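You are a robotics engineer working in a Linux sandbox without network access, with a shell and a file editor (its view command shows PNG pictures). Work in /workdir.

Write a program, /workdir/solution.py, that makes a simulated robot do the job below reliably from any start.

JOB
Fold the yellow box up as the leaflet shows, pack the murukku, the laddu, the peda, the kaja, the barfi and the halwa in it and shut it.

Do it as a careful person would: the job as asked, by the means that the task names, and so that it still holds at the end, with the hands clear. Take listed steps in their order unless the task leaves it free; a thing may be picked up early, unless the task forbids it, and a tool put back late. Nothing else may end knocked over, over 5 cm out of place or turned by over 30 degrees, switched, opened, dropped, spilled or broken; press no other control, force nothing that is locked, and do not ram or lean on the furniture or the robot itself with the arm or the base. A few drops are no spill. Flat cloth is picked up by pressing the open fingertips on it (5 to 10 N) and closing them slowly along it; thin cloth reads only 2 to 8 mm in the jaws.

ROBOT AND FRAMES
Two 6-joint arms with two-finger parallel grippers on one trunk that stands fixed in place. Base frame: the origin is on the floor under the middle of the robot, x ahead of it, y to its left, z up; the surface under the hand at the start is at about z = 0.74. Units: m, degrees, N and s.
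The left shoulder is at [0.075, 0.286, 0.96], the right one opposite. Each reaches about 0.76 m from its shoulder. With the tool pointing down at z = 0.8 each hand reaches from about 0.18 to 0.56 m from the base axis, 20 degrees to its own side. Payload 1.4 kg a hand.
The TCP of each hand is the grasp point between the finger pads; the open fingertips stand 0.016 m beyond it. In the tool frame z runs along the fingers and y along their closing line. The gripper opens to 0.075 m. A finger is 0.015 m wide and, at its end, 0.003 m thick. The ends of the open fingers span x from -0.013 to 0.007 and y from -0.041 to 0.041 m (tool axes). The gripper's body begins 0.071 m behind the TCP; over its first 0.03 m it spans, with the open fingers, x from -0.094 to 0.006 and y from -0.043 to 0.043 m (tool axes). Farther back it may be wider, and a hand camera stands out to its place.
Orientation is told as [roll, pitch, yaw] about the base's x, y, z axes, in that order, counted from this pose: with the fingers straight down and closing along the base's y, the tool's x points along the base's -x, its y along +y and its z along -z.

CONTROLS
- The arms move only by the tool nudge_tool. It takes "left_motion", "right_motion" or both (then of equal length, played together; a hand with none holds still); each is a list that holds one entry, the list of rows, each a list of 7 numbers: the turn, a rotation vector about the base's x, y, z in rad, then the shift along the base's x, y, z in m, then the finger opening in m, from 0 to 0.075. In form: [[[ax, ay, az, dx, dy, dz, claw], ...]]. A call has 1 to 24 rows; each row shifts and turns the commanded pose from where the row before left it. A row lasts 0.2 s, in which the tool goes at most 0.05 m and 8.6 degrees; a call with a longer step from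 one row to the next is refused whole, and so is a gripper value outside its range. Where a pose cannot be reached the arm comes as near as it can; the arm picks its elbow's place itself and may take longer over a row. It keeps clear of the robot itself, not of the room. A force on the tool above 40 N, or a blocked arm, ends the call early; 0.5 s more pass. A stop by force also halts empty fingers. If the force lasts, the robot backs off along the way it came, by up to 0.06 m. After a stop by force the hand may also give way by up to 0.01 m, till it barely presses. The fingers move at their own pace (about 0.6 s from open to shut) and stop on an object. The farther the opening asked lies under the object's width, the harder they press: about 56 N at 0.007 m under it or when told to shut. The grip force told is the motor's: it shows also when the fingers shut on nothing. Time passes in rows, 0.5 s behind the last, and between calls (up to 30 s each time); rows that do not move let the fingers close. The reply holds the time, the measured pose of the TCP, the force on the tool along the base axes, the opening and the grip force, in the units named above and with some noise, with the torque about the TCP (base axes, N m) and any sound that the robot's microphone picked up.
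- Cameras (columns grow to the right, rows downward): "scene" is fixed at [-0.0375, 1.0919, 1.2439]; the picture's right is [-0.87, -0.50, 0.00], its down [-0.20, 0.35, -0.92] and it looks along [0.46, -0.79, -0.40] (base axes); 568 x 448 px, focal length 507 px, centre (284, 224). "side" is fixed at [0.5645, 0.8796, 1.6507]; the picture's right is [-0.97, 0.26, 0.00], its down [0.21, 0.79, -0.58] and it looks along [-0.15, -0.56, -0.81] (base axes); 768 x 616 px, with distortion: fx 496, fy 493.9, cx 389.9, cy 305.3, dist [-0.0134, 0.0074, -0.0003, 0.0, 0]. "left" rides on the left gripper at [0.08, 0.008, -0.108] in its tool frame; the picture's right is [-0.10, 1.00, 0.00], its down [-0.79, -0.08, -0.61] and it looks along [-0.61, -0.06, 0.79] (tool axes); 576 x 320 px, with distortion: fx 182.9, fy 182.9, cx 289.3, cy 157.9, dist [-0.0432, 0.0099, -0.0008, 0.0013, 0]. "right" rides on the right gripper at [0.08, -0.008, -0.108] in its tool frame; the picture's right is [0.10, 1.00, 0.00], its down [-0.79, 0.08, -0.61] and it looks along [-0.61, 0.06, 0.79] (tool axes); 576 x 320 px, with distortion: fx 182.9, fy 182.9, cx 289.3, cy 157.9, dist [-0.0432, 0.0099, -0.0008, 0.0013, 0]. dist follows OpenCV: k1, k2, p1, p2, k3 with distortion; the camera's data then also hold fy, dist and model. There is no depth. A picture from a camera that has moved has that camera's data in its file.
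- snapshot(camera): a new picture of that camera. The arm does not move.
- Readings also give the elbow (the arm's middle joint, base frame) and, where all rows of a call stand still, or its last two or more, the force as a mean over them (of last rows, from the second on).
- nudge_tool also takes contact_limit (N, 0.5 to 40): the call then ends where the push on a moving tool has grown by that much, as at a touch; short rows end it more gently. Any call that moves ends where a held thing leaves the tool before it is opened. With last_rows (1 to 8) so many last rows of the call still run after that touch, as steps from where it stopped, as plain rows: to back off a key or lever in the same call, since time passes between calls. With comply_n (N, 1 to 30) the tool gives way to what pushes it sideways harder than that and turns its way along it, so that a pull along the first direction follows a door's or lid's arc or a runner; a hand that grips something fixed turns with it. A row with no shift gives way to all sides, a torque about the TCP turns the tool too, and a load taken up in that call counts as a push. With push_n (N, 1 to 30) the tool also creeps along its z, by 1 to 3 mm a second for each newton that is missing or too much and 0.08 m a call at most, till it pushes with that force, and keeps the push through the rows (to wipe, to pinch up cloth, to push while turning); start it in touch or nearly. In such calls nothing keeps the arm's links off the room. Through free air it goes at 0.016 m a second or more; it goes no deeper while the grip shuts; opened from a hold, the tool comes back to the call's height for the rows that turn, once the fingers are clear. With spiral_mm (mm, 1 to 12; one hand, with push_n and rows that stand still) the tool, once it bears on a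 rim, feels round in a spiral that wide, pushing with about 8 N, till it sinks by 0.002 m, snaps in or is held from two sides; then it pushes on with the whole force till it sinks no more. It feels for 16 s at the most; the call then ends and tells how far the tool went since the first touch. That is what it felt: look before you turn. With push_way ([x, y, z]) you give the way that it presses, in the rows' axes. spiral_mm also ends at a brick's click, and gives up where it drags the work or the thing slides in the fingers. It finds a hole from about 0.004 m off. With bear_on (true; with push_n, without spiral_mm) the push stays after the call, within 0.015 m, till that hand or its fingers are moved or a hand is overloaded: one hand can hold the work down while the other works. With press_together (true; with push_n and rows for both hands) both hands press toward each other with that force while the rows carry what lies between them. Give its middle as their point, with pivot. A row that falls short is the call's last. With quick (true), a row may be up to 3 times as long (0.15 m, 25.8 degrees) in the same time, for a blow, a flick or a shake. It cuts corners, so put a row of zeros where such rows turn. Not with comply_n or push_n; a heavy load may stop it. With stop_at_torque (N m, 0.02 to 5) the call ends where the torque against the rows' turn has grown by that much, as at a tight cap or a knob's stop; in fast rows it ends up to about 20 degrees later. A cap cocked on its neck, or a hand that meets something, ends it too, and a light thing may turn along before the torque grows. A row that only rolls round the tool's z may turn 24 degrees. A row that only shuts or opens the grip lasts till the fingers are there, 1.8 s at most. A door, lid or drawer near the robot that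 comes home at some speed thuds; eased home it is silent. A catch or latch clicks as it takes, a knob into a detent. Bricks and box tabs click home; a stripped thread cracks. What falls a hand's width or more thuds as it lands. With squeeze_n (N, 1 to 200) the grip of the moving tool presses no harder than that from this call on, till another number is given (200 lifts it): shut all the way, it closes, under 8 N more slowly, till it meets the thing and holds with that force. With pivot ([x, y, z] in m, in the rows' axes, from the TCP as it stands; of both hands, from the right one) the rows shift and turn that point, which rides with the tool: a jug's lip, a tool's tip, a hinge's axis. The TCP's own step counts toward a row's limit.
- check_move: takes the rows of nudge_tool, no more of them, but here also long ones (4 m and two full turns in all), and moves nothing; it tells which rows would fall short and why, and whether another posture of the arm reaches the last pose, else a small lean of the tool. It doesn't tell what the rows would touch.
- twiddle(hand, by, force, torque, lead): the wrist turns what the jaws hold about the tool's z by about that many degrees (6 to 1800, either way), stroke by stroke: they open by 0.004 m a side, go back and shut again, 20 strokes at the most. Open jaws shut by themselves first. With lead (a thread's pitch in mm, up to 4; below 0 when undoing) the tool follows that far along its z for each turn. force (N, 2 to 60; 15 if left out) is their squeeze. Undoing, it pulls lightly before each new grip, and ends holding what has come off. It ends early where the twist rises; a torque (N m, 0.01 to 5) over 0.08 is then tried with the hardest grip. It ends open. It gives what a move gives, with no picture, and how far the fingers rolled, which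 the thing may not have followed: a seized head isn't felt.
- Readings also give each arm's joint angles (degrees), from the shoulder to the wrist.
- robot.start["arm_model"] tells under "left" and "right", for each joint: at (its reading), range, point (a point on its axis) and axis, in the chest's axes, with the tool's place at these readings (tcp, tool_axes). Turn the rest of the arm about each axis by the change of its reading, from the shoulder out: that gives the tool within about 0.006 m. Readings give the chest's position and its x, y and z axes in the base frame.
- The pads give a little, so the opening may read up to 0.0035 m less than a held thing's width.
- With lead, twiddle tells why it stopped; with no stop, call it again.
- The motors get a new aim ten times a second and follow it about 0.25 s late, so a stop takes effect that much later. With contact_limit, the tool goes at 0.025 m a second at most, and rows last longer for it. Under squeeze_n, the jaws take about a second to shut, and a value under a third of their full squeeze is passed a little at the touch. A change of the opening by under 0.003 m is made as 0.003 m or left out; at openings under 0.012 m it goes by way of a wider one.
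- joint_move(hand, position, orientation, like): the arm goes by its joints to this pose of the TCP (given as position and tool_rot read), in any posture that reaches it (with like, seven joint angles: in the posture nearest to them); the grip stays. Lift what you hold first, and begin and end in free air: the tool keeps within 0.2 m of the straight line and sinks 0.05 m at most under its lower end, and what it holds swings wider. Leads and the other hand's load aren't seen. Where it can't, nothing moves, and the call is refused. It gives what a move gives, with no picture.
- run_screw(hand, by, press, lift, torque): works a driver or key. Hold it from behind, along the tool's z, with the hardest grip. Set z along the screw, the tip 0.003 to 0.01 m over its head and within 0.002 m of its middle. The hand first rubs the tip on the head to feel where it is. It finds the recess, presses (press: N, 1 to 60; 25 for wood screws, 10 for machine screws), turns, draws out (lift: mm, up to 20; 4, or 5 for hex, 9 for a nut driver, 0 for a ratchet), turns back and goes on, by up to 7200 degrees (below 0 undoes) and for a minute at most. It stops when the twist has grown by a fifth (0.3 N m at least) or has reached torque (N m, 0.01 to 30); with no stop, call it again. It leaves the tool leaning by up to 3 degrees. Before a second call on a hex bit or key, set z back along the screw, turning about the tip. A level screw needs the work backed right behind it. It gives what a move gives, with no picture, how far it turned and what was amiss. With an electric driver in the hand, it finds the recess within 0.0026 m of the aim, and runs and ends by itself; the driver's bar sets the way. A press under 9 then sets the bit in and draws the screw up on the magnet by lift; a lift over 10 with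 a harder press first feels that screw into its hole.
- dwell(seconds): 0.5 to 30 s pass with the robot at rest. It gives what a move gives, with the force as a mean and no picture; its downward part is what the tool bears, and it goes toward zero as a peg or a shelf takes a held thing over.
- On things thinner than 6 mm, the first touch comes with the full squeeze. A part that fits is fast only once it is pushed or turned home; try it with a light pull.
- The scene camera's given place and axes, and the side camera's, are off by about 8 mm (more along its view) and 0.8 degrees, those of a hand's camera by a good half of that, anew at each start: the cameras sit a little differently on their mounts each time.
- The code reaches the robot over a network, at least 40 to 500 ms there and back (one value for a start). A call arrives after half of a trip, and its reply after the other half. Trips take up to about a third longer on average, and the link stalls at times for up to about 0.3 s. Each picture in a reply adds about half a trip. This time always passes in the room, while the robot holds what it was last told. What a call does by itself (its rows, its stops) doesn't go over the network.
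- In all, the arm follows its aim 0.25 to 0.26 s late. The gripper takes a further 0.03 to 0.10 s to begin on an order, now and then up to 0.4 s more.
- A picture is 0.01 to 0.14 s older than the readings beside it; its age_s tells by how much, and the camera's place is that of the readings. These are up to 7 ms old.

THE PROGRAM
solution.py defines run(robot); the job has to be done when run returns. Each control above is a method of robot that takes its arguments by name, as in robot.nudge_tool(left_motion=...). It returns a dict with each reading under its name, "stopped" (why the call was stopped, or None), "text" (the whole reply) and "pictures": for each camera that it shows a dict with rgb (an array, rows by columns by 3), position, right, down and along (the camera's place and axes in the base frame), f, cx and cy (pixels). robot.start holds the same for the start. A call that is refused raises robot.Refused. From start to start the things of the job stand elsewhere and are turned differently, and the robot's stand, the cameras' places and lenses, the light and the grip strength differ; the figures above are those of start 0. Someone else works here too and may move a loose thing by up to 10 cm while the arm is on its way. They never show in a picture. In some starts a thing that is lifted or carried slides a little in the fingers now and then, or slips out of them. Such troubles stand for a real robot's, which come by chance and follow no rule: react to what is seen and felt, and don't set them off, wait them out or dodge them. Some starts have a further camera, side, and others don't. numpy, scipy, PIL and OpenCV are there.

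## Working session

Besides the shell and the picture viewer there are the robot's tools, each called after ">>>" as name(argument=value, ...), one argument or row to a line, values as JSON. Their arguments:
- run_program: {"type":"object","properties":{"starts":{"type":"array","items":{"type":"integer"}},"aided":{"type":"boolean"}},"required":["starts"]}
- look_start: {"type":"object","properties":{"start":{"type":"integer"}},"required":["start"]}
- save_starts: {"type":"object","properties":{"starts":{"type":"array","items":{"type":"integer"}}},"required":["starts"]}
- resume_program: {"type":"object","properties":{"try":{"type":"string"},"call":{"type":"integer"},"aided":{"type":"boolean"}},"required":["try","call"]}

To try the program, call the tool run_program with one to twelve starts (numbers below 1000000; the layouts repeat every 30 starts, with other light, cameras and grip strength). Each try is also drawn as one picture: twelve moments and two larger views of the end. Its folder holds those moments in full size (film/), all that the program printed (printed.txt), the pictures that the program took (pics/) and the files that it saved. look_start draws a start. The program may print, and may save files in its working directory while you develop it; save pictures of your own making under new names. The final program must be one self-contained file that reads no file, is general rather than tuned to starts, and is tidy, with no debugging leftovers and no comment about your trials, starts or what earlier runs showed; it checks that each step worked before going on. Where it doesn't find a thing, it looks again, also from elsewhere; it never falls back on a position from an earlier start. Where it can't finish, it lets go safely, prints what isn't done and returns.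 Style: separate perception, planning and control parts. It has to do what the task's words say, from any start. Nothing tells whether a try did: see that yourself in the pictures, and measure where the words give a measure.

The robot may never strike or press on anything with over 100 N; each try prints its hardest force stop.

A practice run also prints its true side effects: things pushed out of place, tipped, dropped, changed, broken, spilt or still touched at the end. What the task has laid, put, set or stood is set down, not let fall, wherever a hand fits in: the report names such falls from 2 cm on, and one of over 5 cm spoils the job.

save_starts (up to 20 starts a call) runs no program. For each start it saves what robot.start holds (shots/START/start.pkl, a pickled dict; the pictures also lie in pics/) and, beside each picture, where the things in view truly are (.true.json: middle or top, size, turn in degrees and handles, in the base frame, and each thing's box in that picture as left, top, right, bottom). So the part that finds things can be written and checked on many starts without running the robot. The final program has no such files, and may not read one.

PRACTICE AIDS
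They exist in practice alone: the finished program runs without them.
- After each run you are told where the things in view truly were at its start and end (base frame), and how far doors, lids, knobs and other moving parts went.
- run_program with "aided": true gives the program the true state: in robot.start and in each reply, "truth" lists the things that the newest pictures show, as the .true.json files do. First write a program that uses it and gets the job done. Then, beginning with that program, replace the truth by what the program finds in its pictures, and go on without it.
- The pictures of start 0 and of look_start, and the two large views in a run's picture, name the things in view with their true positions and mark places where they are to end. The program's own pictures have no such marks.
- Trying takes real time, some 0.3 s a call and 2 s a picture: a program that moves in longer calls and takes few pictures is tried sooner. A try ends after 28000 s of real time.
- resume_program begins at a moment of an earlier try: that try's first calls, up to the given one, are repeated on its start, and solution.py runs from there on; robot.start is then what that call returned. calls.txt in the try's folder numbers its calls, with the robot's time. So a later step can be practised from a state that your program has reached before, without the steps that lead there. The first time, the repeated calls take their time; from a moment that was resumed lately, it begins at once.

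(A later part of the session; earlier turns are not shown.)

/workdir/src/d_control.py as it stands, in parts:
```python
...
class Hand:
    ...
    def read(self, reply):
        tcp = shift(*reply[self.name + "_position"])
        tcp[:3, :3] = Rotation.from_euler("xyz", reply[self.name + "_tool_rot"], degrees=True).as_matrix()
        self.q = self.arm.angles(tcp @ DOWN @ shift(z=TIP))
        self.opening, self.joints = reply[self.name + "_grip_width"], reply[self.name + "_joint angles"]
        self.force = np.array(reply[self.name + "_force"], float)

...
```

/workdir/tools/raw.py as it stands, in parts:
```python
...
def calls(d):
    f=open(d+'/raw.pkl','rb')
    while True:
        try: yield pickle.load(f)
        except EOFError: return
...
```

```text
truly, parts that move: yellow box right side turns from 90 (shut) to 0 (open) degrees: 0 at the start, 0 to 158.7 on the way, 90.6 at the end; yellow box right front ear turns from 90 (shut) to 0 (open) degrees: -0 at the start, -70.2 to 154.8 on the way, 89.6 at the end; yellow box front wall turns from 90 (shut) to 0 (open) degrees: -0 at the start, -0 to 90.5 on the way, 89.5 at the end; yellow box wall top turns from 90 (shut) to 0 (open) degrees: -0 at the start, -0 to 97.7 on the way, 81.4 at the end; yellow box inner wall turns from 90 (shut) to 0 (open) degrees: -0 at the start, -0 to 108.7 on the way, 97.7 at the end; yellow box right back ear turns from 90 (shut) to 0 (open) degrees: 0 at the start, -70.1 to 155.9 on the way, 89.6 at the end; yellow box back wall turns from 90 (shut) to 0 (open) degrees: -0 at the start, -0 to 90.5 on the way, 89.4 at the end; yellow box left side turns from 90 (shut) to 0 (open) degrees: 0 at the start, 0 to 160.6 on the way, 90.4 at the end
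The box is folded, packed and shut.

start 200: the program ran to its end; ended at 1249 s after 544 calls; force stops 0; side effects: none; picture: runs/101_start200/film.png
truly, at the start (base frame, m): yellow box middle [0.348, 0.248, 0.741], turned -88.0 degrees; murukku middle [0.395, -0.01, 0.753], turned -96.0 degrees; yellow box inside top [0.349, 0.248, 0.743], turned -88.0 degrees; laddu middle [0.409, -0.098, 0.761], turned -89.0 degrees; peda middle [0.48, 0.004, 0.753], turned -82.0 degrees; kaja middle [0.494, -0.084, 0.753], turned -75.0 degrees; barfi middle [0.565, 0.018, 0.753], turned -68.0 degrees; halwa middle [0.579, -0.071, 0.754], turned -61.0 degrees; yellow box right side middle [0.351, 0.125, 0.741], turned to 0.0 degrees (shut 90.0, open 0.0); yellow box front wall middle [0.235, 0.244, 0.741], turned to -0.0 degrees (shut 90.0, open 0.0); yellow box right front ear middle [0.239, 0.122, 0.741], turned to -0.0 degrees (shut 90.0, open 0.0); yellow box back wall middle [0.46, 0.251, 0.741], turned to -0.0 degrees (shut 90.0, open 0.0); yellow box wall top middle [0.206, 0.243, 0.741], turned to -0.0 degrees (shut 90.0, open 0.0); yellow box right back ear middle [0.463, 0.129, 0.741], turned to 0.0 degrees (shut 90.0, open 0.0); yellow box left side middle [0.344, 0.37, 0.741], turned to 0.0 degrees (shut 90.0, open 0.0); yellow box inner wall middle [0.178, 0.242, 0.741], turned to -0.0 degrees (shut 90.0, open 0.0)
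truly, at the end (base frame, m): yellow box middle [0.325, 0.188, 0.741], turned -91.0 degrees; murukku middle [0.293, 0.242, 0.752], turned -43.0 degrees; yellow box inside top [0.327, 0.188, 0.743], turned -91.0 degrees; laddu middle [0.365, 0.135, 0.76], turned -66.0 degrees; peda middle [0.294, 0.19, 0.752], turned -56.0 degrees; kaja middle [0.294, 0.134, 0.752], turned -83.0 degrees; barfi middle [0.372, 0.239, 0.752], turned -42.0 degrees; halwa middle [0.369, 0.188, 0.753], turned -26.0 degrees; yellow box left side middle [0.327, 0.284, 0.767], turned to 90.3 degrees (shut 90.0, open 0.0); yellow box left lid wing middle [0.33, 0.28, 0.769], turned to 88.0 degrees (shut 90.0, open 0.0); yellow box left front ear middle [0.243, 0.256, 0.767], turned to 89.6 degrees (shut 90.0, open 0.0); dishcloth middle [0.406, -0.346, 0.759], its own corners [[0.365, -0.324, 0.741], [0.361, -0.403, 0.747], [0.503, -0.394, 0.742], [0.55, -0.271, 0.741]], 27% lying open; yellow box wall top middle [0.242, 0.189, 0.793], turned to 81.8 degrees (shut 90.0, open 0.0); yellow box left back ear middle [0.407, 0.254, 0.767], turned to 96.5 degrees (shut 90.0, open 0.0); yellow box lid middle [0.331, 0.188, 0.789], turned to 92.6 degrees (shut 90.0, open 0.0); yellow box inner wall middle [0.246, 0.189, 0.768], turned to 97.4 degrees (shut 90.0, open 0.0)
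truly, parts that move: yellow box right side turns from 90 (shut) to 0 (open) degrees: 0 at the start, 0 to 159.1 on the way, 90.9 at the end; yellow box front wall turns from 90 (shut) to 0 (open) degrees: -0 at the start, -0 to 90.5 on the way, 89.5 at the end; yellow box right front ear turns from 90 (shut) to 0 (open) degrees: -0 at the start, -71.6 to 163.3 on the way, 89.6 at the end; yellow box back wall turns from 90 (shut) to 0 (open) degrees: -0 at the start, -0 to 90.5 on the way, 89.6 at the end; yellow box wall top turns from 90 (shut) to 0 (open) degrees: -0 at the start, -0 to 97.5 on the way, 81.8 at the end; yellow box right back ear turns from 90 (shut) to 0 (open) degrees: 0 at the start, -71.5 to 156 on the way, 89.6 at the end; yellow box left side turns from 90 (shut) to 0 (open) degrees: 0 at the start, 0 to 157.7 on the way, 90.3 at the end; yellow box inner wall turns from 90 (shut) to 0 (open) degrees: -0 at the start, -0 to 108.7 on the way, 97.4 at the end
The box is folded, packed and shut.

start 181: the program ran to its end; ended at 1512 s after 753 calls; force stops 0; side effects: none; picture: runs/101_start181/film.png
truly, at the start (base frame, m): yellow box middle [0.296, 0.237, 0.741], turned -68.0 degrees; murukku middle [0.344, 0.005, 0.753], turned -105.0 degrees; yellow box inside top [0.298, 0.238, 0.743], turned -68.0 degrees; laddu middle [0.344, -0.085, 0.761], turned -98.0 degrees; peda middle [0.43, 0.005, 0.753], turned -91.0 degrees; kaja middle [0.43, -0.085, 0.753], turned -84.0 degrees; barfi middle [0.516, 0.005, 0.753], turned -77.0 degrees; halwa middle [0.516, -0.085, 0.754], turned -70.0 degrees; yellow box back wall middle [0.401, 0.278, 0.741], turned to -0.0 degrees (shut 90.0, open 0.0); yellow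 box right back ear middle [0.445, 0.165, 0.741], turned to 0.0 degrees (shut 90.0, open 0.0); yellow box right side middle [0.341, 0.123, 0.741], turned to 0.0 degrees (shut 90.0, open 0.0); yellow box lid middle [0.5, 0.318, 0.741], turned to 0.0 degrees (shut 90.0, open 0.0); yellow box left back ear middle [0.355, 0.391, 0.741], turned to 0.0 degrees (shut 90.0, open 0.0); yellow box right lid wing middle [0.545, 0.215, 0.741], turned to 0.0 degrees (shut 90.0, open 0.0); yellow box left side middle [0.251, 0.35, 0.741], turned to 0.0 degrees (shut 90.0, open 0.0); dishcloth middle [0.356, -0.347, 0.759], its own corners [[0.314, -0.324, 0.741], [0.311, -0.403, 0.747], [0.453, -0.394, 0.742], [0.5, -0.272, 0.741]], 27% lying open
truly, at the end (base frame, m): yellow box middle [0.332, 0.177, 0.741], turned -96.0 degrees; murukku middle [0.297, 0.184, 0.752], turned -87.0 degrees; yellow box inside top [0.334, 0.177, 0.743], turned -96.0 degrees; laddu middle [0.306, 0.236, 0.76], turned 162.0 degrees; peda middle [0.381, 0.172, 0.752], turned -75.0 degrees; kaja middle [0.373, 0.117, 0.752], turned -67.0 degrees; barfi middle [0.38, 0.229, 0.752], turned -36.0 degrees; halwa middle [0.291, 0.13, 0.753], turned 3.0 degrees; dishcloth middle [0.356, -0.347, 0.759], its own corners [[0.314, -0.324, 0.741], [0.311, -0.403, 0.747], [0.453, -0.394, 0.742], [0.5, -0.272, 0.741]], 27% lying open; yellow box left side middle [0.342, 0.273, 0.767], turned to 90.0 degrees (shut 90.0, open 0.0); yellow box left lid wing middle [0.345, 0.269, 0.769], turned to 88.0 degrees (shut 90.0, open 0.0); yellow box left front ear middle [0.256, 0.253, 0.767], turned to 89.6 degrees (shut 90.0, open 0.0); yellow box wall top middle [0.249, 0.186, 0.793], turned to 80.3 degrees (shut 90.0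, open 0.0); yellow box lid middle [0.338, 0.177, 0.789], turned to 93.2 degrees (shut 90.0, open 0.0); yellow box left back ear middle [0.422, 0.236, 0.767], turned to 89.6 degrees (shut 90.0, open 0.0); yellow box inner wall middle [0.253, 0.186, 0.769], turned to 98.8 degrees (shut 90.0, open 0.0)
truly, parts that move: yellow box back wall turns from 90 (shut) to 0 (open) degrees: -0 at the start, -0 to 89.4 on the way, 89.2 at the end; yellow box right back ear turns from 90 (shut) to 0 (open) degrees: 0 at the start, -72.9 to 159.4 on the way, 91.2 at the end; yellow box right side turns from 90 (shut) to 0 (open) degrees: 0 at the start, 0 to 159.4 on the way, 90 at the end; yellow box lid turns from 90 (shut) to 0 (open) degrees: 0 at the start, -0.8 to 93.2 on the way, 93.2 at the end; yellow box left back ear turns from 90 (shut) to 0 (open) degrees: 0 at the start, -76.4 to 156.8 on the way, 89.6 at the end; yellow box right lid wing turns from 90 (shut) to 0 (open) degrees: 0 at the start, 0 to 105.8 on the way, 88 at the end; yellow box left side turns from 90 (shut) to 0 (open) degrees: 0 at the start, 0 to 160.3 on the way, 90 at the end; yellow box front wall turns from 90 (shut) to 0 (open) degrees: -0 at the start, -0 to 90.8 on the way, 89.5 at the end
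Trying again: stopped in row 4 (left hand): the held thing left the tool; the commanded pose is now the measured one
Trying again: the fingers have missed the laddu
Trying again: row 1 (row 1: the arm can't take that pose from this posture; short by 0.0 m and 3.0 degrees)
The box is folded, packed and shut.

start 195: the program ran to its end; ended at 1187 s after 590 calls; force stops 0; side effects: none; picture: runs/101_start195/film.png
truly, at the start (base frame, m): yellow box middle [0.4, 0.052, 0.741], turned -78.0 degrees; murukku middle [0.444, -0.195, 0.753], turned -105.0 degrees; yellow box inside top [0.402, 0.052, 0.743], turned -78.0 degrees; laddu middle [0.444, -0.285, 0.761], turned -98.0 degrees; peda middle [0.53, -0.195, 0.753], turned -91.0 degrees; kaja middle [0.53, -0.285, 0.753], turned -84.0 degrees; barfi middle [0.616, -0.195, 0.753], turned -77.0 degrees; halwa middle [0.616, -0.285, 0.754], turned -70.0 degrees; yellow box wall top middle [0.262, 0.022, 0.741], turned to -0.0 degrees (shut 90.0, open 0.0); yellow box front wall middle [0.291, 0.028, 0.741], turned to -0.0 degrees (shut 90.0, open 0.0); yellow box inner wall middle [0.235, 0.016, 0.741], turned to -0.0 degrees (shut 90.0, open 0.0); yellow box right front ear middle [0.316, -0.091, 0.741], turned to -0.0 degrees (shut 90.0, open 0.0); yellow box left front ear middle [0.265, 0.148, 0.741], turned to -0.0 degrees (shut 90.0, open 0.0); yellow box right side middle [0.426, -0.068, 0.741], turned to 0.0 degrees (shut 90.0, open 0.0); yellow box left side middle [0.375, 0.171, 0.741], turned to 0.0 degrees (shut 90.0, open 0.0); pink tray middle [0.53, -0.24, 0.747], turned -90.0 degrees
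truly, at the end (base frame, m): yellow box middle [0.321, 0.002, 0.741], turned -91.0 degrees; murukku middle [0.288, 0.004, 0.752], turned -71.0 degrees; yellow box inside top [0.322, 0.002, 0.743], turned -91.0 degrees; laddu middle [0.288, -0.052, 0.76], turned -50.0 degrees; peda middle [0.361, -0.001, 0.752], turned -61.0 degrees; kaja middle [0.36, -0.054, 0.752], turned -66.0 degrees; barfi middle [0.366, 0.05, 0.752], turned -22.0 degrees; halwa middle [0.291, 0.054, 0.753], turned 17.0 degrees; dishcloth middle [0.456, -0.547, 0.759], its own corners [[0.414, -0.524, 0.741], [0.411, -0.603, 0.747], [0.553, -0.594, 0.742], [0.6, -0.472, 0.741]], 27% lying open; yellow box left side middle [0.322, 0.098, 0.767], turned to 90.4 degrees (shut 90.0, open 0.0); yellow box left lid wing middle [0.325, 0.094, 0.769], turned to 88.0 degrees (shut 90.0, open 0.0); yellow box right side middle [0.319, -0.094, 0.767], turned to 90.6 degrees (shut 90.0, open 0.0); yellow box right lid wing middle [0.321, -0.091, 0.769], turned to 88.0 degrees (shut 90.0, open 0.0); pink tray middle [0.53, -0.24, 0.747], turned -90.0 degrees; yellow box left front ear middle [0.239, 0.071, 0.767], turned to 89.6 degrees (shut 90.0, open 0.0); yellow box right front ear middle [0.236, -0.063, 0.767], turned to 89.6 degrees (shut 90.0, open 0.0)
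truly, parts that move: yellow box wall top turns from 90 (shut) to 0 (open) degrees: -0 at the start, -0.1 to 95.5 on the way, 79.2 at the end; yellow box front wall turns from 90 (shut) to 0 (open) degrees: -0 at the start, -0 to 90.6 on the way, 89.6 at the end; yellow box inner wall turns from 90 (shut) to 0 (open) degrees: -0 at the start, -0 to 106.1 on the way, 99.9 at the end; yellow box right front ear turns from 90 (shut) to 0 (open) degrees: -0 at the start, -71.4 to 158.7 on the way, 89.6 at the end; yellow box left front ear turns from 90 (shut) to 0 (open) degrees: -0 at the start, -60.7 to 172 on the way, 89.6 at the end; yellow box right side turns from 90 (shut) to 0 (open) degrees: 0 at the start, 0 to 159.1 on the way, 90.6 at the end; yellow box left side turns from 90 (shut) to 0 (open) degrees: 0 at the start, 0 to 156.1 on the way, 90.4 at the end; yellow box left back ear turns from 90 (shut) to 0 (open) degrees: 0 at the start, -60.6 to 157.8 on the way, 89.6 at the end
Trying again: the box is not where it was
Trying again: the fingers have missed the halwa
The box is folded, packed and shut.

start 199: the program ran to its end; ended at 1200 s after 532 calls; force stops 0; side effects: none; picture: runs/101_start199/film.png
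truly, at the start (base frame, m): yellow box middle [0.429, 0.19, 0.741], turned -78.0 degrees; murukku middle [0.444, -0.045, 0.753], turned -105.0 degrees; yellow box inside top [0.43, 0.19, 0.743], turned -78.0 degrees; laddu middle [0.444, -0.135, 0.761], turned -98.0 degrees; peda middle [0.53, -0.045, 0.753], turned -91.0 degrees; kaja middle [0.53, -0.135, 0.753], turned -84.0 degrees; barfi middle [0.616, -0.045, 0.753], turned -77.0 degrees; halwa middle [0.616, -0.135, 0.754], turned -70.0 degrees; yellow box front wall middle [0.319, 0.166, 0.741], turned to -0.0 degrees (shut 90.0, open 0.0); yellow box wall top middle [0.291, 0.16, 0.741], turned to -0.0 degrees (shut 90.0, open 0.0); yellow box inner wall middle [0.263, 0.154, 0.741], turned to -0.0 degrees (shut 90.0, open 0.0); yellow box right front ear middle [0.345, 0.046, 0.741], turned to -0.0 degrees (shut 90.0, open 0.0); yellow box left front ear middle [0.293, 0.285, 0.741], turned to -0.0 degrees (shut 90.0, open 0.0); yellow box right side middle [0.455, 0.07, 0.741], turned to 0.0 degrees (shut 90.0, open 0.0); yellow box left side middle [0.403, 0.309, 0.741], turned to 0.0 degrees (shut 90.0, open 0.0); yellow box back wall middle [0.538, 0.213, 0.741], turned to -0.0 degrees (shut 90.0, open 0.0)
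truly, at the end (base frame, m): yellow box middle [0.313, 0.129, 0.741], turned -90.0 degrees; murukku middle [0.355, 0.128, 0.752], turned -92.0 degrees; yellow box inside top [0.315, 0.129, 0.743], turned -90.0 degrees; laddu middle [0.279, 0.076, 0.76], turned -71.0 degrees; peda middle [0.283, 0.182, 0.752], turned -51.0 degrees; kaja middle [0.35, 0.079, 0.752], turned -56.0 degrees; barfi middle [0.288, 0.125, 0.752], turned -4.0 degrees; halwa middle [0.353, 0.182, 0.753], turned -29.0 degrees; yellow box left side middle [0.313, 0.225, 0.767], turned to 90.0 degrees (shut 90.0, open 0.0); yellow box left lid wing middle [0.317, 0.221, 0.769], turned to 88.0 degrees (shut 90.0, open 0.0); dishcloth middle [0.456, -0.396, 0.759], its own corners [[0.415, -0.374, 0.741], [0.411, -0.453, 0.747], [0.553, -0.444, 0.742], [0.6, -0.321, 0.741]], 27% lying open; yellow box left front ear middle [0.23, 0.196, 0.767], turned to 89.6 degrees (shut 90.0, open 0.0); yellow box left back ear middle [0.397, 0.196, 0.767], turned to 89.5 degrees (shut 90.0, open 0.0); yellow box lid middle [0.32, 0.129, 0.789], turned to 93.8 degrees (shut 90.0, open 0.0); yellow box wall top middle [0.23, 0.129, 0.793], turned to 80.2 degrees (shut 90.0, open 0.0); yellow box inner wall middle [0.234, 0.129, 0.769], turned to 98.9 degrees (shut 90.0, open 0.0)
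truly, parts that move: yellow box front wall turns from 90 (shut) to 0 (open) degrees: -0 at the start, -0 to 90.6 on the way, 89.5 at the end; yellow box wall top turns from 90 (shut) to 0 (open) degrees: -0 at the start, -0.1 to 98.6 on the way, 80.2 at the end; yellow box inner wall turns from 90 (shut) to 0 (open) degrees: -0 at the start, -0.1 to 106.8 on the way, 98.9 at the end; yellow box right front ear turns from 90 (shut) to 0 (open) degrees: -0 at the start, -72.1 to 158.1 on the way, 89.6 at the end; yellow box left front ear turns from 90 (shut) to 0 (open) degrees: -0 at the start, -56.4 to 167.7 on the way, 89.6 at the end; yellow box right side turns from 90 (shut) to 0 (open) degrees: 0 at the start, 0 to 159.4 on the way, 90.4 at the end; yellow box left side turns from 90 (shut) to 0 (open) degrees: 0 at the start, 0 to 154.7 on the way, 90 at the end; yellow box back wall turns from 90 (shut) to 0 (open) degrees: -0 at the start, -0 to 90.5 on the way, 88.4 at the end
Trying again: the fingers have missed the laddu
The box is folded, packed and shut.

start 202: the program ran to its end; ended at 1119 s after 533 calls; force stops 0; side effects: none; picture: runs/101_start202/film.png
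truly, at the start (base frame, m): yellow box middle [0.445, 0.159, 0.741], turned -80.0 degrees; murukku middle [0.456, -0.091, 0.753], turned -106.0 degrees; yellow box inside top [0.446, 0.16, 0.743], turned -80.0 degrees; laddu middle [0.454, -0.181, 0.761], turned -99.0 degrees; peda middle [0.542, -0.093, 0.753], turned -92.0 degrees; kaja middle [0.54, -0.182, 0.753], turned -85.0 degrees; barfi middle [0.628, -0.094, 0.753], turned -78.0 degrees; halwa middle [0.626, -0.184, 0.754], turned -71.0 degrees; yellow box inner wall middle [0.278, 0.131, 0.741], turned to -0.0 degrees (shut 90.0, open 0.0); yellow box wall top middle [0.306, 0.135, 0.741], turned to -0.0 degrees (shut 90.0, open 0.0); yellow box front wall middle [0.334, 0.14, 0.741], turned to -0.0 degrees (shut 90.0, open 0.0); yellow box right front ear middle [0.355, 0.02, 0.741], turned to -0.0 degrees (shut 90.0, open 0.0); dishcloth middle [0.456, -0.446, 0.759], its own corners [[0.415, -0.424, 0.741], [0.411, -0.503, 0.747], [0.553, -0.494, 0.742], [0.6, -0.371, 0.741]], 27% lying open; yellow box left front ear middle [0.313, 0.261, 0.741], turned to -0.0 degrees (shut 90.0, open 0.0); yellow box right side middle [0.466, 0.039, 0.741], turned to 0.0 degrees (shut 90.0, open 0.0); yellow box left side middle [0.424, 0.28, 0.741], turned to 0.0 degrees (shut 90.0, open 0.0)
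truly, at the end (base frame, m): yellow box middle [0.313, 0.09, 0.741], turned -90.0 degrees; murukku middle [0.284, 0.09, 0.752], turned -77.0 degrees; yellow box inside top [0.315, 0.09, 0.743], turned -90.0 degrees; laddu middle [0.281, 0.04, 0.76], turned -167.0 degrees; peda middle [0.352, 0.147, 0.752], turned -80.0 degrees; kaja middle [0.35, 0.036, 0.752], turned -67.0 degrees; barfi middle [0.352, 0.092, 0.752], turned -27.0 degrees; halwa middle [0.282, 0.145, 0.753], turned 18.0 degrees; dishcloth middle [0.456, -0.446, 0.759], its own corners [[0.415, -0.424, 0.741], [0.411, -0.503, 0.747], [0.553, -0.494, 0.742], [0.6, -0.371, 0.741]], 27% lying open; yellow box left side middle [0.312, 0.187, 0.767], turned to 90.5 degrees (shut 90.0, open 0.0); yellow box left lid wing middle [0.315, 0.183, 0.769], turned to 88.0 degrees (shut 90.0, open 0.0); yellow box left front ear middle [0.229, 0.157, 0.767], turned to 89.6 degrees (shut 90.0, open 0.0); yellow box left back ear middle [0.396, 0.159, 0.767], turned to 89.6 degrees (shut 90.0, open 0.0); yellow box lid middle [0.318, 0.09, 0.789], turned to 92.3 degrees (shut 90.0, open 0.0); yellow box wall top middle [0.229, 0.09, 0.793], turned to 82.3 degrees (shut 90.0, open 0.0); yellow box inner wall middle [0.233, 0.09, 0.768], turned to 96.8 degrees (shut 90.0, open 0.0)
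truly, parts that move: yellow box inner wall turns from 90 (shut) to 0 (open) degrees: -0 at the start, -0 to 104.3 on the way, 96.8 at the end; yellow box wall top turns from 90 (shut) to 0 (open) degrees: -0 at the start, -0 to 98.2 on the way, 82.3 at the end; yellow box front wall turns from 90 (shut) to 0 (open) degrees: -0 at the start, -0 to 90.5 on the way, 89.5 at the end; yellow box right front ear turns from 90 (shut) to 0 (open) degrees: -0 at the start, -72.8 to 160.3 on the way, 89.6 at the end; yellow box left front ear turns from 90 (shut) to 0 (open) degrees: -0 at the start, -69.8 to 170.4 on the way, 89.6 at the end; yellow box right side turns from 90 (shut) to 0 (open) degrees: 0 at the start, 0 to 159.4 on the way, 90 at the end; yellow box left side turns from 90 (shut) to 0 (open) degrees: 0 at the start, 0 to 158.5 on the way, 90.5 at the end; yellow box left back ear turns from 90 (shut) to 0 (open) degrees: 0 at the start, -69.7 to 149.9 on the way, 89.6 at the end
Trying again: the fingers have missed the laddu
The box is folded, packed and shut.

start 203: the program ran to its end; ended at 1352 s after 596 calls; force stops 0; side effects: none; picture: runs/101_start203/film.png
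truly, at the start (base frame, m): yellow box middle [0.318, 0.036, 0.741], turned -86.0 degrees; murukku middle [0.344, -0.195, 0.753], turned -105.0 degrees; yellow box inside top [0.32, 0.036, 0.743], turned -86.0 degrees; laddu middle [0.344, -0.285, 0.761], turned -98.0 degrees; peda middle [0.43, -0.195, 0.753], turned -91.0 degrees; kaja middle [0.43, -0.285, 0.753], turned -84.0 degrees; barfi middle [0.516, -0.195, 0.753], turned -77.0 degrees; halwa middle [0.516, -0.285, 0.754], turned -70.0 degrees; yellow box front wall middle [0.207, 0.027, 0.741], turned to -0.0 degrees (shut 90.0, open 0.0); yellow box wall top middle [0.178, 0.025, 0.741], turned to -0.0 degrees (shut 90.0, open 0.0); yellow box right side middle [0.328, -0.086, 0.741], turned to 0.0 degrees (shut 90.0, open 0.0); yellow box right front ear middle [0.215, -0.095, 0.741], turned to -0.0 degrees (shut 90.0, open 0.0); pink tray middle [0.43, -0.24, 0.747], turned -90.0 degrees; yellow box inner wall middle [0.149, 0.023, 0.741], turned to -0.0 degrees (shut 90.0, open 0.0); yellow box left side middle [0.309, 0.157, 0.741], turned to 0.0 degrees (shut 90.0, open 0.0); yellow box back wall middle [0.43, 0.044, 0.741], turned to -0.0 degrees (shut 90.0, open 0.0)
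truly, at the end (base frame, m): yellow box middle [0.327, -0.002, 0.741], turned -93.0 degrees; murukku middle [0.368, -0.003, 0.752], turned -94.0 degrees; yellow box inside top [0.329, -0.002, 0.743], turned -93.0 degrees; laddu middle [0.288, -0.053, 0.76], turned -57.0 degrees; peda middle [0.37, 0.05, 0.752], turned -60.0 degrees; kaja middle [0.363, -0.056, 0.752], turned -78.0 degrees; barfi middle [0.298, 0.053, 0.752], turned -60.0 degrees; halwa middle [0.297, -0.005, 0.753], turned -20.0 degrees; dishcloth middle [0.356, -0.547, 0.759], its own corners [[0.314, -0.524, 0.741], [0.311, -0.603, 0.747], [0.453, -0.594, 0.742], [0.5, -0.472, 0.741]], 27% lying open; pink tray middle [0.43, -0.24, 0.747], turned -90.0 degrees; yellow box right side middle [0.322, -0.098, 0.767], turned to 90.6 degrees (shut 90.0, open 0.0); yellow box right lid wing middle [0.325, -0.095, 0.769], turned to 88.0 degrees (shut 90.0, open 0.0); yellow box left side middle [0.332, 0.094, 0.767], turned to 90.1 degrees (shut 90.0, open 0.0); yellow box left lid wing middle [0.335, 0.09, 0.769], turned to 88.0 degrees (shut 90.0, open 0.0); yellow box left front ear middle [0.247, 0.069, 0.767], turned to 89.6 degrees (shut 90.0, open 0.0); yellow box right front ear middle [0.24, -0.065, 0.767], turned to 89.6 degrees (shut 90.0, open 0.0)
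truly, parts that move: yellow box front wall turns from 90 (shut) to 0 (open) degrees: -0 at the start, -0 to 90.6 on the way, 89.5 at the end; yellow box wall top turns from 90 (shut) to 0 (open) degrees: -0 at the start, -0 to 95.9 on the way, 80.2 at the end; yellow box right side turns from 90 (shut) to 0 (open) degrees: 0 at the start, 0 to 159.1 on the way, 90.6 at the end; yellow box right front ear turns from 90 (shut) to 0 (open) degrees: -0 at the start, -71.9 to 156.1 on the way, 89.6 at the end; yellow box inner wall turns from 90 (shut) to 0 (open) degrees: -0 at the start, -0 to 104.4 on the way, 98.8 at the end; yellow box left side turns from 90 (shut) to 0 (open) degrees: 0 at the start, 0 to 155.6 on the way, 90.1 at the end; yellow box back wall turns from 90 (shut) to 0 (open) degrees: -0 at the start, -0.1 to 90.5 on the way, 88.4 at the end; yellow box left back ear turns from 90 (shut) to 0 (open) degrees: 0 at the start, -59.1 to 172 on the way, 91 at the end
Trying again: the murukku is not in the fingers
The box is folded, packed and shut.

start 186: the program ran to its end; ended at 1134 s after 504 calls; force stops 0; side effects: none; picture: runs/101_start186/film.png
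truly, at the start (base frame, m): yellow box middle [0.366, 0.212, 0.741], turned -106.0 degrees; murukku middle [0.344, -0.045, 0.753], turned -105.0 degrees; yellow box inside top [0.367, 0.211, 0.743], turned -106.0 degrees; laddu middle [0.344, -0.135, 0.761], turned -98.0 degrees; peda middle [0.43, -0.045, 0.753], turned -91.0 degrees; kaja middle [0.43, -0.135, 0.753], turned -84.0 degrees; barfi middle [0.516, -0.045, 0.753], turned -77.0 degrees; halwa middle [0.516, -0.135, 0.754], turned -70.0 degrees; yellow box right side middle [0.332, 0.094, 0.741], turned to 0.0 degrees (shut 90.0, open 0.0); yellow box right front ear middle [0.224, 0.126, 0.741], turned to -0.0 degrees (shut 90.0, open 0.0); pink tray middle [0.43, -0.09, 0.747], turned -90.0 degrees; yellow box front wall middle [0.258, 0.243, 0.741], turned to -0.0 degrees (shut 90.0, open 0.0); yellow box right back ear middle [0.439, 0.063, 0.741], turned to 0.0 degrees (shut 90.0, open 0.0); yellow box wall top middle [0.23, 0.251, 0.741], turned to -0.0 degrees (shut 90.0, open 0.0); yellow box inner wall middle [0.203, 0.259, 0.741], turned to -0.0 degrees (shut 90.0, open 0.0); yellow box back wall middle [0.474, 0.18, 0.741], turned to -0.0 degrees (shut 90.0, open 0.0)
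truly, at the end (base frame, m): yellow box middle [0.341, 0.127, 0.741], turned -88.0 degrees; murukku middle [0.383, 0.127, 0.752], turned -59.0 degrees; yellow box inside top [0.343, 0.127, 0.743], turned -88.0 degrees; laddu middle [0.385, 0.073, 0.76], turned -58.0 degrees; peda middle [0.382, 0.183, 0.752], turned -68.0 degrees; kaja middle [0.308, 0.074, 0.752], turned -93.0 degrees; barfi middle [0.313, 0.181, 0.752], turned -69.0 degrees; halwa middle [0.312, 0.128, 0.753], turned -28.0 degrees; dishcloth middle [0.356, -0.397, 0.759], its own corners [[0.314, -0.374, 0.741], [0.311, -0.453, 0.747], [0.453, -0.444, 0.742], [0.5, -0.322, 0.741]], 27% lying open; yellow box left side middle [0.338, 0.224, 0.767], turned to 90.0 degrees (shut 90.0, open 0.0); yellow box left lid wing middle [0.341, 0.22, 0.769], turned to 88.0 degrees (shut 90.0, open 0.0); yellow box left front ear middle [0.255, 0.192, 0.767], turned to 89.6 degrees (shut 90.0, open 0.0); yellow box left back ear middle [0.422, 0.198, 0.767], turned to 89.6 degrees (shut 90.0, open 0.0); yellow box wall top middle [0.258, 0.124, 0.793], turned to 80.9 degrees (shut 90.0, open 0.0); yellow box lid middle [0.346, 0.127, 0.789], turned to 92.5 degrees (shut 90.0, open 0.0); yellow box inner wall middle [0.261, 0.124, 0.768], turned to 98.2 degrees (shut 90.0, open 0.0)
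truly, parts that move: yellow box right side turns from 90 (shut) to 0 (open) degrees: 0 at the start, 0 to 158.8 on the way, 90 at the end; yellow box right front ear turns from 90 (shut) to 0 (open) degrees: -0 at the start, -70.7 to 159.1 on the way, 89.6 at the end; yellow box front wall turns from 90 (shut) to 0 (open) degrees: -0 at the start, -0 to 90.5 on the way, 89.5 at the end; yellow box right back ear turns from 90 (shut) to 0 (open) degrees: 0 at the start, -70.7 to 168.2 on the way, 94.1 at the end; yellow box wall top turns from 90 (shut) to 0 (open) degrees: -0 at the start, -0 to 97.9 on the way, 80.9 at the end; yellow box inner wall turns from 90 (shut) to 0 (open) degrees: -0 at the start, -0 to 109 on the way, 98.2 at the end; yellow box back wall turns from 90 (shut) to 0 (open) degrees: -0 at the start, -0 to 90.5 on the way, 90 at the end; yellow box left side turns from 90 (shut) to 0 (open) degrees: 0 at the start, 0 to 156.6 on the way, 90 at the end
The box is folded, packed and shut.
```

```bash
cd /workdir; cmp solution.py old/solution_101.py && echo same; python3 tools/ends.py 101; python3 -c "
from PIL import Image; print(Image.open('view/a.png').size)"
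```

```text
same
(1500, 900)
```

View /workdir/view/a.png

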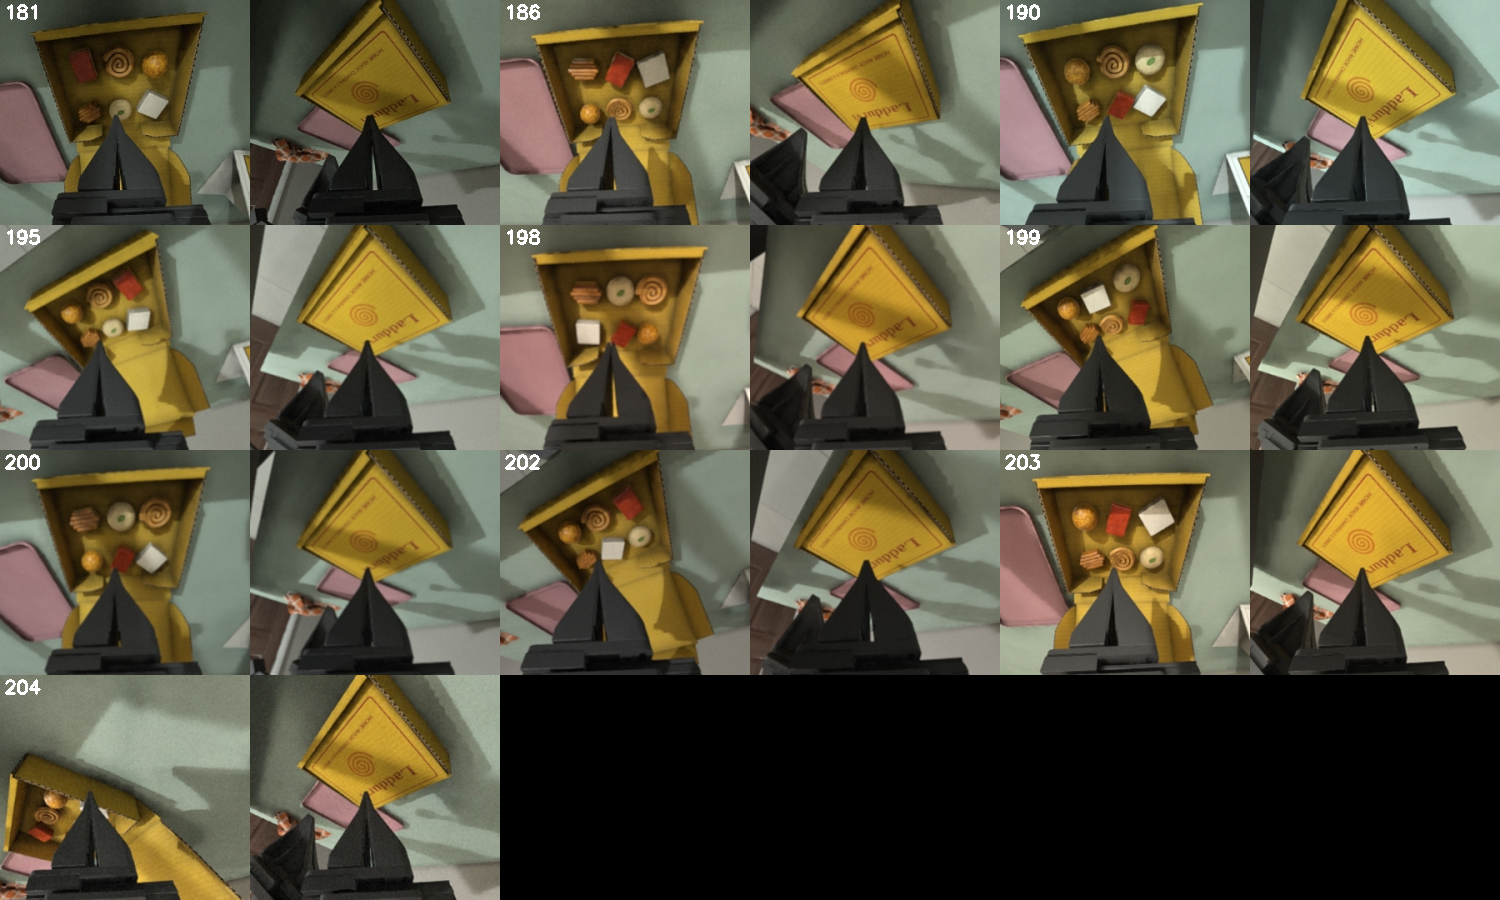

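```bash
cd /workdir; cat tools/strip.py | head -20; for s in 199 202 181 203 204 195; do echo -n "$s: "; awk '{printf "%s", substr($4,1,1)}' runs/101_start$s/calls.txt | python3 -c "
import sys,re
t=sys.stdin.read()
print(len(t), 'dwell at', [m.start()+1 for m in re.finditer('d',t)], 'tail', t[-260:])"; done
```

```text
import sys,glob,cv2,numpy as np
d,a,b=sys.argv[1],int(sys.argv[2]),int(sys.argv[3]); cam=sys.argv[4] if len(sys.argv)>4 else 'left'
num=lambda f:int(f.split('/')[-1].split('_')[0])
fs=[f for f in sorted(glob.glob(f'/workdir/runs/{d}/pics/*_{cam}.png'),key=num) if a<=num(f)<=b]; n=len(fs); cols=8 if n>30 else 5; w=1600//cols
T=[cv2.putText(cv2.resize(cv2.convertScaleAbs(cv2.imread(f)[:260,60:516],alpha=1.3),(w,w*260//456),interpolation=cv2.INTER_AREA),str(num(f)),(2,12),0,0.45,(255,255,255),1) for f in fs]
T+=[0*T[0]]*(-n%cols); cv2.imwrite('/workdir/view/a.png',np.vstack([np.hstack(T[i:i+cols]) for i in range(0,len(T),cols)])); print(n)
199: 532 dwell at [510] tail nnjnnssnnssnnnnssnnssnnnnnnnnnnnnnnnnnnnnnnnnnnnjjnnnssnnsnnnnnnnnnnnnnnssnnssnnnnssnnssnnnnnnssnnssnnnnnnnnssnnssnssnssnnsnnnsnnnsnnnnnnssnnssnssnssnsnnnsnnnjsnnnsnnnnsnnnsnnnnsnnnnsnnnsnnnnsnnnnssnnssnssnssnnnnnnnnnnjjnnssnnssnnnnnnnnndnnnjjnnssnnssnjjnnssnn
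202: 533 dwell at [] tail snnnjnnssnnssnnnnssnnssnnnnnnnnnnnnnnnnnnnnnnnnnnnnjjnnnssnnsnnnnnnnnnnnnnnssnnssnnnnssnnssnnnnnnssnnssnnnnnnnnssnnssnssnssnsnnnnsnnnsnnnnnnssnnssnssnssnsnnnsnnnsnnnsnnnsnnnsnnnnsnnnnsnnnnsnnnnsnnnnssnnssnssnssnnnnnnnnnnjjnnssnnnssnnnnnnnnnnnjnnssnnssnjjnnssnn
181: 753 dwell at [444, 537, 731] tail snnnnssnnssnnnnssnnssnnnnssnnssnnnnssnnssnndnnnjjnnssnnssnnnnssnnssnnnnssnnssnnnnnnnssnnssnnnnnnnnssnnssnssnssnnsnnnsnnnnsnnnnnnnssnnssnssnssnnsnnnsnnnsnnnsnnnsnnnsnnnsnnnsnnnsnnnsnnnnssnnssnssnssnnnnnnnnnnjjnnssnnssnnnnssnnssnnnnnnnnnnndnnnjjnnssnnssnjjnnssnn
203: 596 dwell at [573] tail nnnnnnnnnnnnnnnnnnnnnnnjjnnssnnssnnnnnssnnssnnnnnnnnnjnnssnnsnnnnnnnnnnnnnnnnssnnssnnnnnssnnssnnnnnnssnnssnnnnnnnnssnnssnssnsnnnsnnnnssnnssnssnsnnnsnnnsnnnsnnnsnnnsnnnsnnnsnnnsnnnnsnnnnsnnnsnnnnssnnssnssnssnnnnnnnnnnjjnnssnnnssnnnnnnnnndnnnjjnnnssnnssnjjnnssnn
204: 601 dwell at [52, 56, 73, 243, 411, 579] tail nnnnnnnnnnnnnnnnnnnnnnnnnnjjnnnssnnsnnnnnnnnnnnnnnnssnnssnnnnssnnssnndnnnjjnnssnnssnnnnnnssnnssnnnnssnnssnnnnnnnnssnnssnssnnsnnnsnnnnsnnnsnnnsnnnsnnnsnnnsnnnsnnnsnnnsnnnsnnnnssnnssnssnssnnnnssnnssnnnnnnnnnnjjnnssnnssnnnnnssnnnssnnnnnnnnndnnnjjnnssnnssnjjnnssnn
195: 590 dwell at [568] tail nnnnnnnnnnnnnnnnnnnnnnnnnnnjjnnssnnsnnnnnnnnnnnnnnssnnssnnnnnssnnssnnnnnnssnnssnnnnnnnnssnnssnssnssnsnnnsnnnnnnnnssnnssnssnssnsnnnsnnnsnnnsnnnsnnnsnnnsnnnsnnnnsnnnnsnnnsnnnnnnssnnssnssnsnnnsnnnnssnnssnssnssnnnnnnnnnnjjnnssnnnnssnnnnnnnnndnnnjjnnssnnssnjjnnssnn
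```

```bash
cd /workdir; python3 - <<'E'
import glob,cv2,numpy as np,re
num=lambda f:int(f.split('/')[-1].split('_')[0])
rows=[]
for s,pat,idx in ((203,r'ss(?:nn?)(s)nnn(s)nnnnssnn(ss)n(ss)n(s)',None),(199,r'snnnsnnn(s)nnnnnnssnn(ss)n(ss)n(ss)n(s)',None),(202,r'snnn(s)nnnnnnssnn(ss)n(ss)n(ss)n(s)',None),(181,r'snnnn(s)nnnnnnnssnn(ss)n(ss)n(ss)nn(s)',None)):
    t=''.join(l.split()[3][0] for l in open(f'runs/101_start{s}/calls.txt'))
    pics=[f for f in sorted(glob.glob(f'runs/101_start{s}/pics/*.png'),key=num) if num(f)>0]
    m=list(re.finditer(pat,t))[-1]; k=lambda p:t[:p].count('s')
    g=[m.start(i) for i in range(1,len(m.groups())+1)]
    pick=[k(g[0]),k(g[1])+(0 if s==203 else 1),k(g[-2])+1,k(g[-1])]
    print(s,len(pics),t.count('s'),[pics[i].split('/')[-1] for i in pick])
    rows.append(np.hstack([cv2.putText(cv2.resize(cv2.convertScaleAbs(cv2.imread(pics[i])[:260,60:516],alpha=1.3),(380,217)),f'{s} '+pics[i].split('/')[-1][:-4],(2,14),0,0.5,(255,255,255),1) for i in pick]))
cv2.imwrite('view/a.png',np.vstack(rows))
E
```

```text
203 142 142 ['516_right.png', '520_right.png', '534_right.png', '536_right.png']
199 129 129 ['454_right.png', '467_right.png', '473_right.png', '475_right.png']
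202 129 129 ['460_right.png', '472_right.png', '478_right.png', '480_right.png']
181 189 189 ['674_left.png', '687_right.png', '693_right.png', '696_left.png']
```

View /workdir/view/a.png

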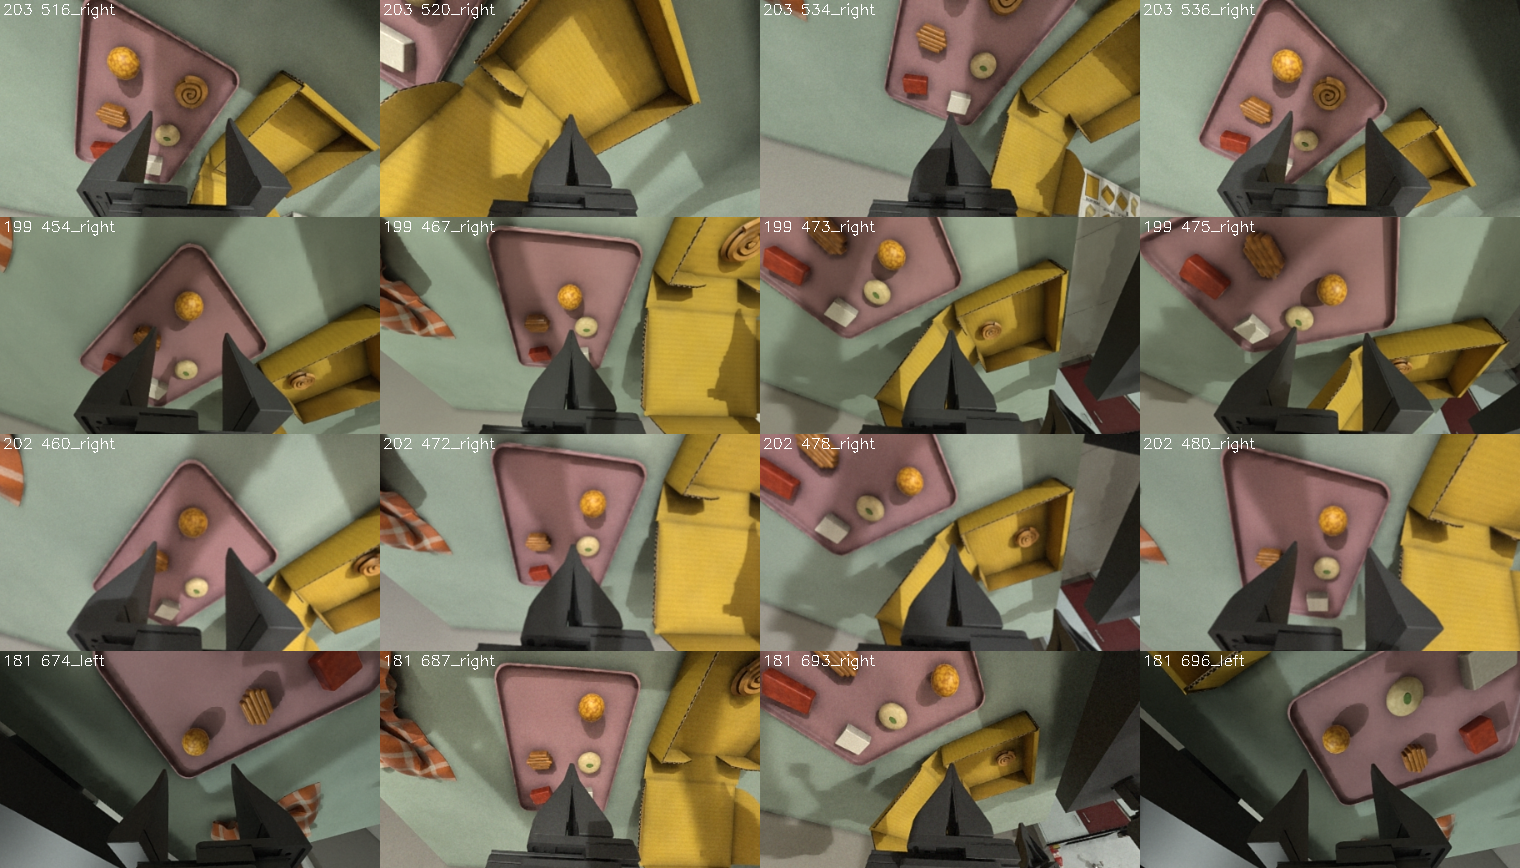

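```bash
cd /workdir && cmp solution.py old/solution_101.py && echo "identical to tested build" && wc -l solution.py && python3 -c "import ast;ast.parse(open('solution.py').read());print('parses')" && echo '--- file access / truth / leftovers:' && grep -nE "open\(|imwrite|imread|pickle|np\.load|np\.save|\"truth\"|'truth'|TODO|DEBUG|breakpoint" solution.py; echo '--- imports:'; grep -nE "^(import|from) " solution.py; echo '--- head:'; sed -n 1,30p solution.py; ls -t | head
```

```text
identical to tested build
2353 solution.py
parses
--- file access / truth / leftovers:
--- imports:
2:import collections
3:import contextlib
4:import copy
5:import functools
6:import itertools
7:import re
9:import cv2
10:import numpy as np
11:from scipy.ndimage import map_coordinates, maximum_filter
12:from scipy.optimize import linear_sum_assignment
13:from scipy.spatial.distance import cdist
14:from scipy.spatial.transform import Rotation
--- head:
"""Fold the yellow snack box, pack the six sweets into it and shut it."""
import collections
import contextlib
import copy
import functools
import itertools
import re

import cv2
import numpy as np
from scipy.ndimage import map_coordinates, maximum_filter
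from scipy.optimize import linear_sum_assignment
from scipy.spatial.distance import cdist
from scipy.spatial.transform import Rotation

# ======================================================================== geometry and models
# Poses are 4 x 4 matrices, lengths are in m and angles in degrees. Leading axes hold batches.

X, Y, Z = np.eye(3)
HANDS = ("left", "right")
TABLE_Z = 0.74
WIDE = 0.075        # largest finger opening
TIP = 0.016         # from the TCP to the fingertips


def norm(v):
    return np.linalg.norm(v, axis=-1)


def unit(v):
runs
old
solution.py
dev
tools
src
view
shots
__pycache__
```

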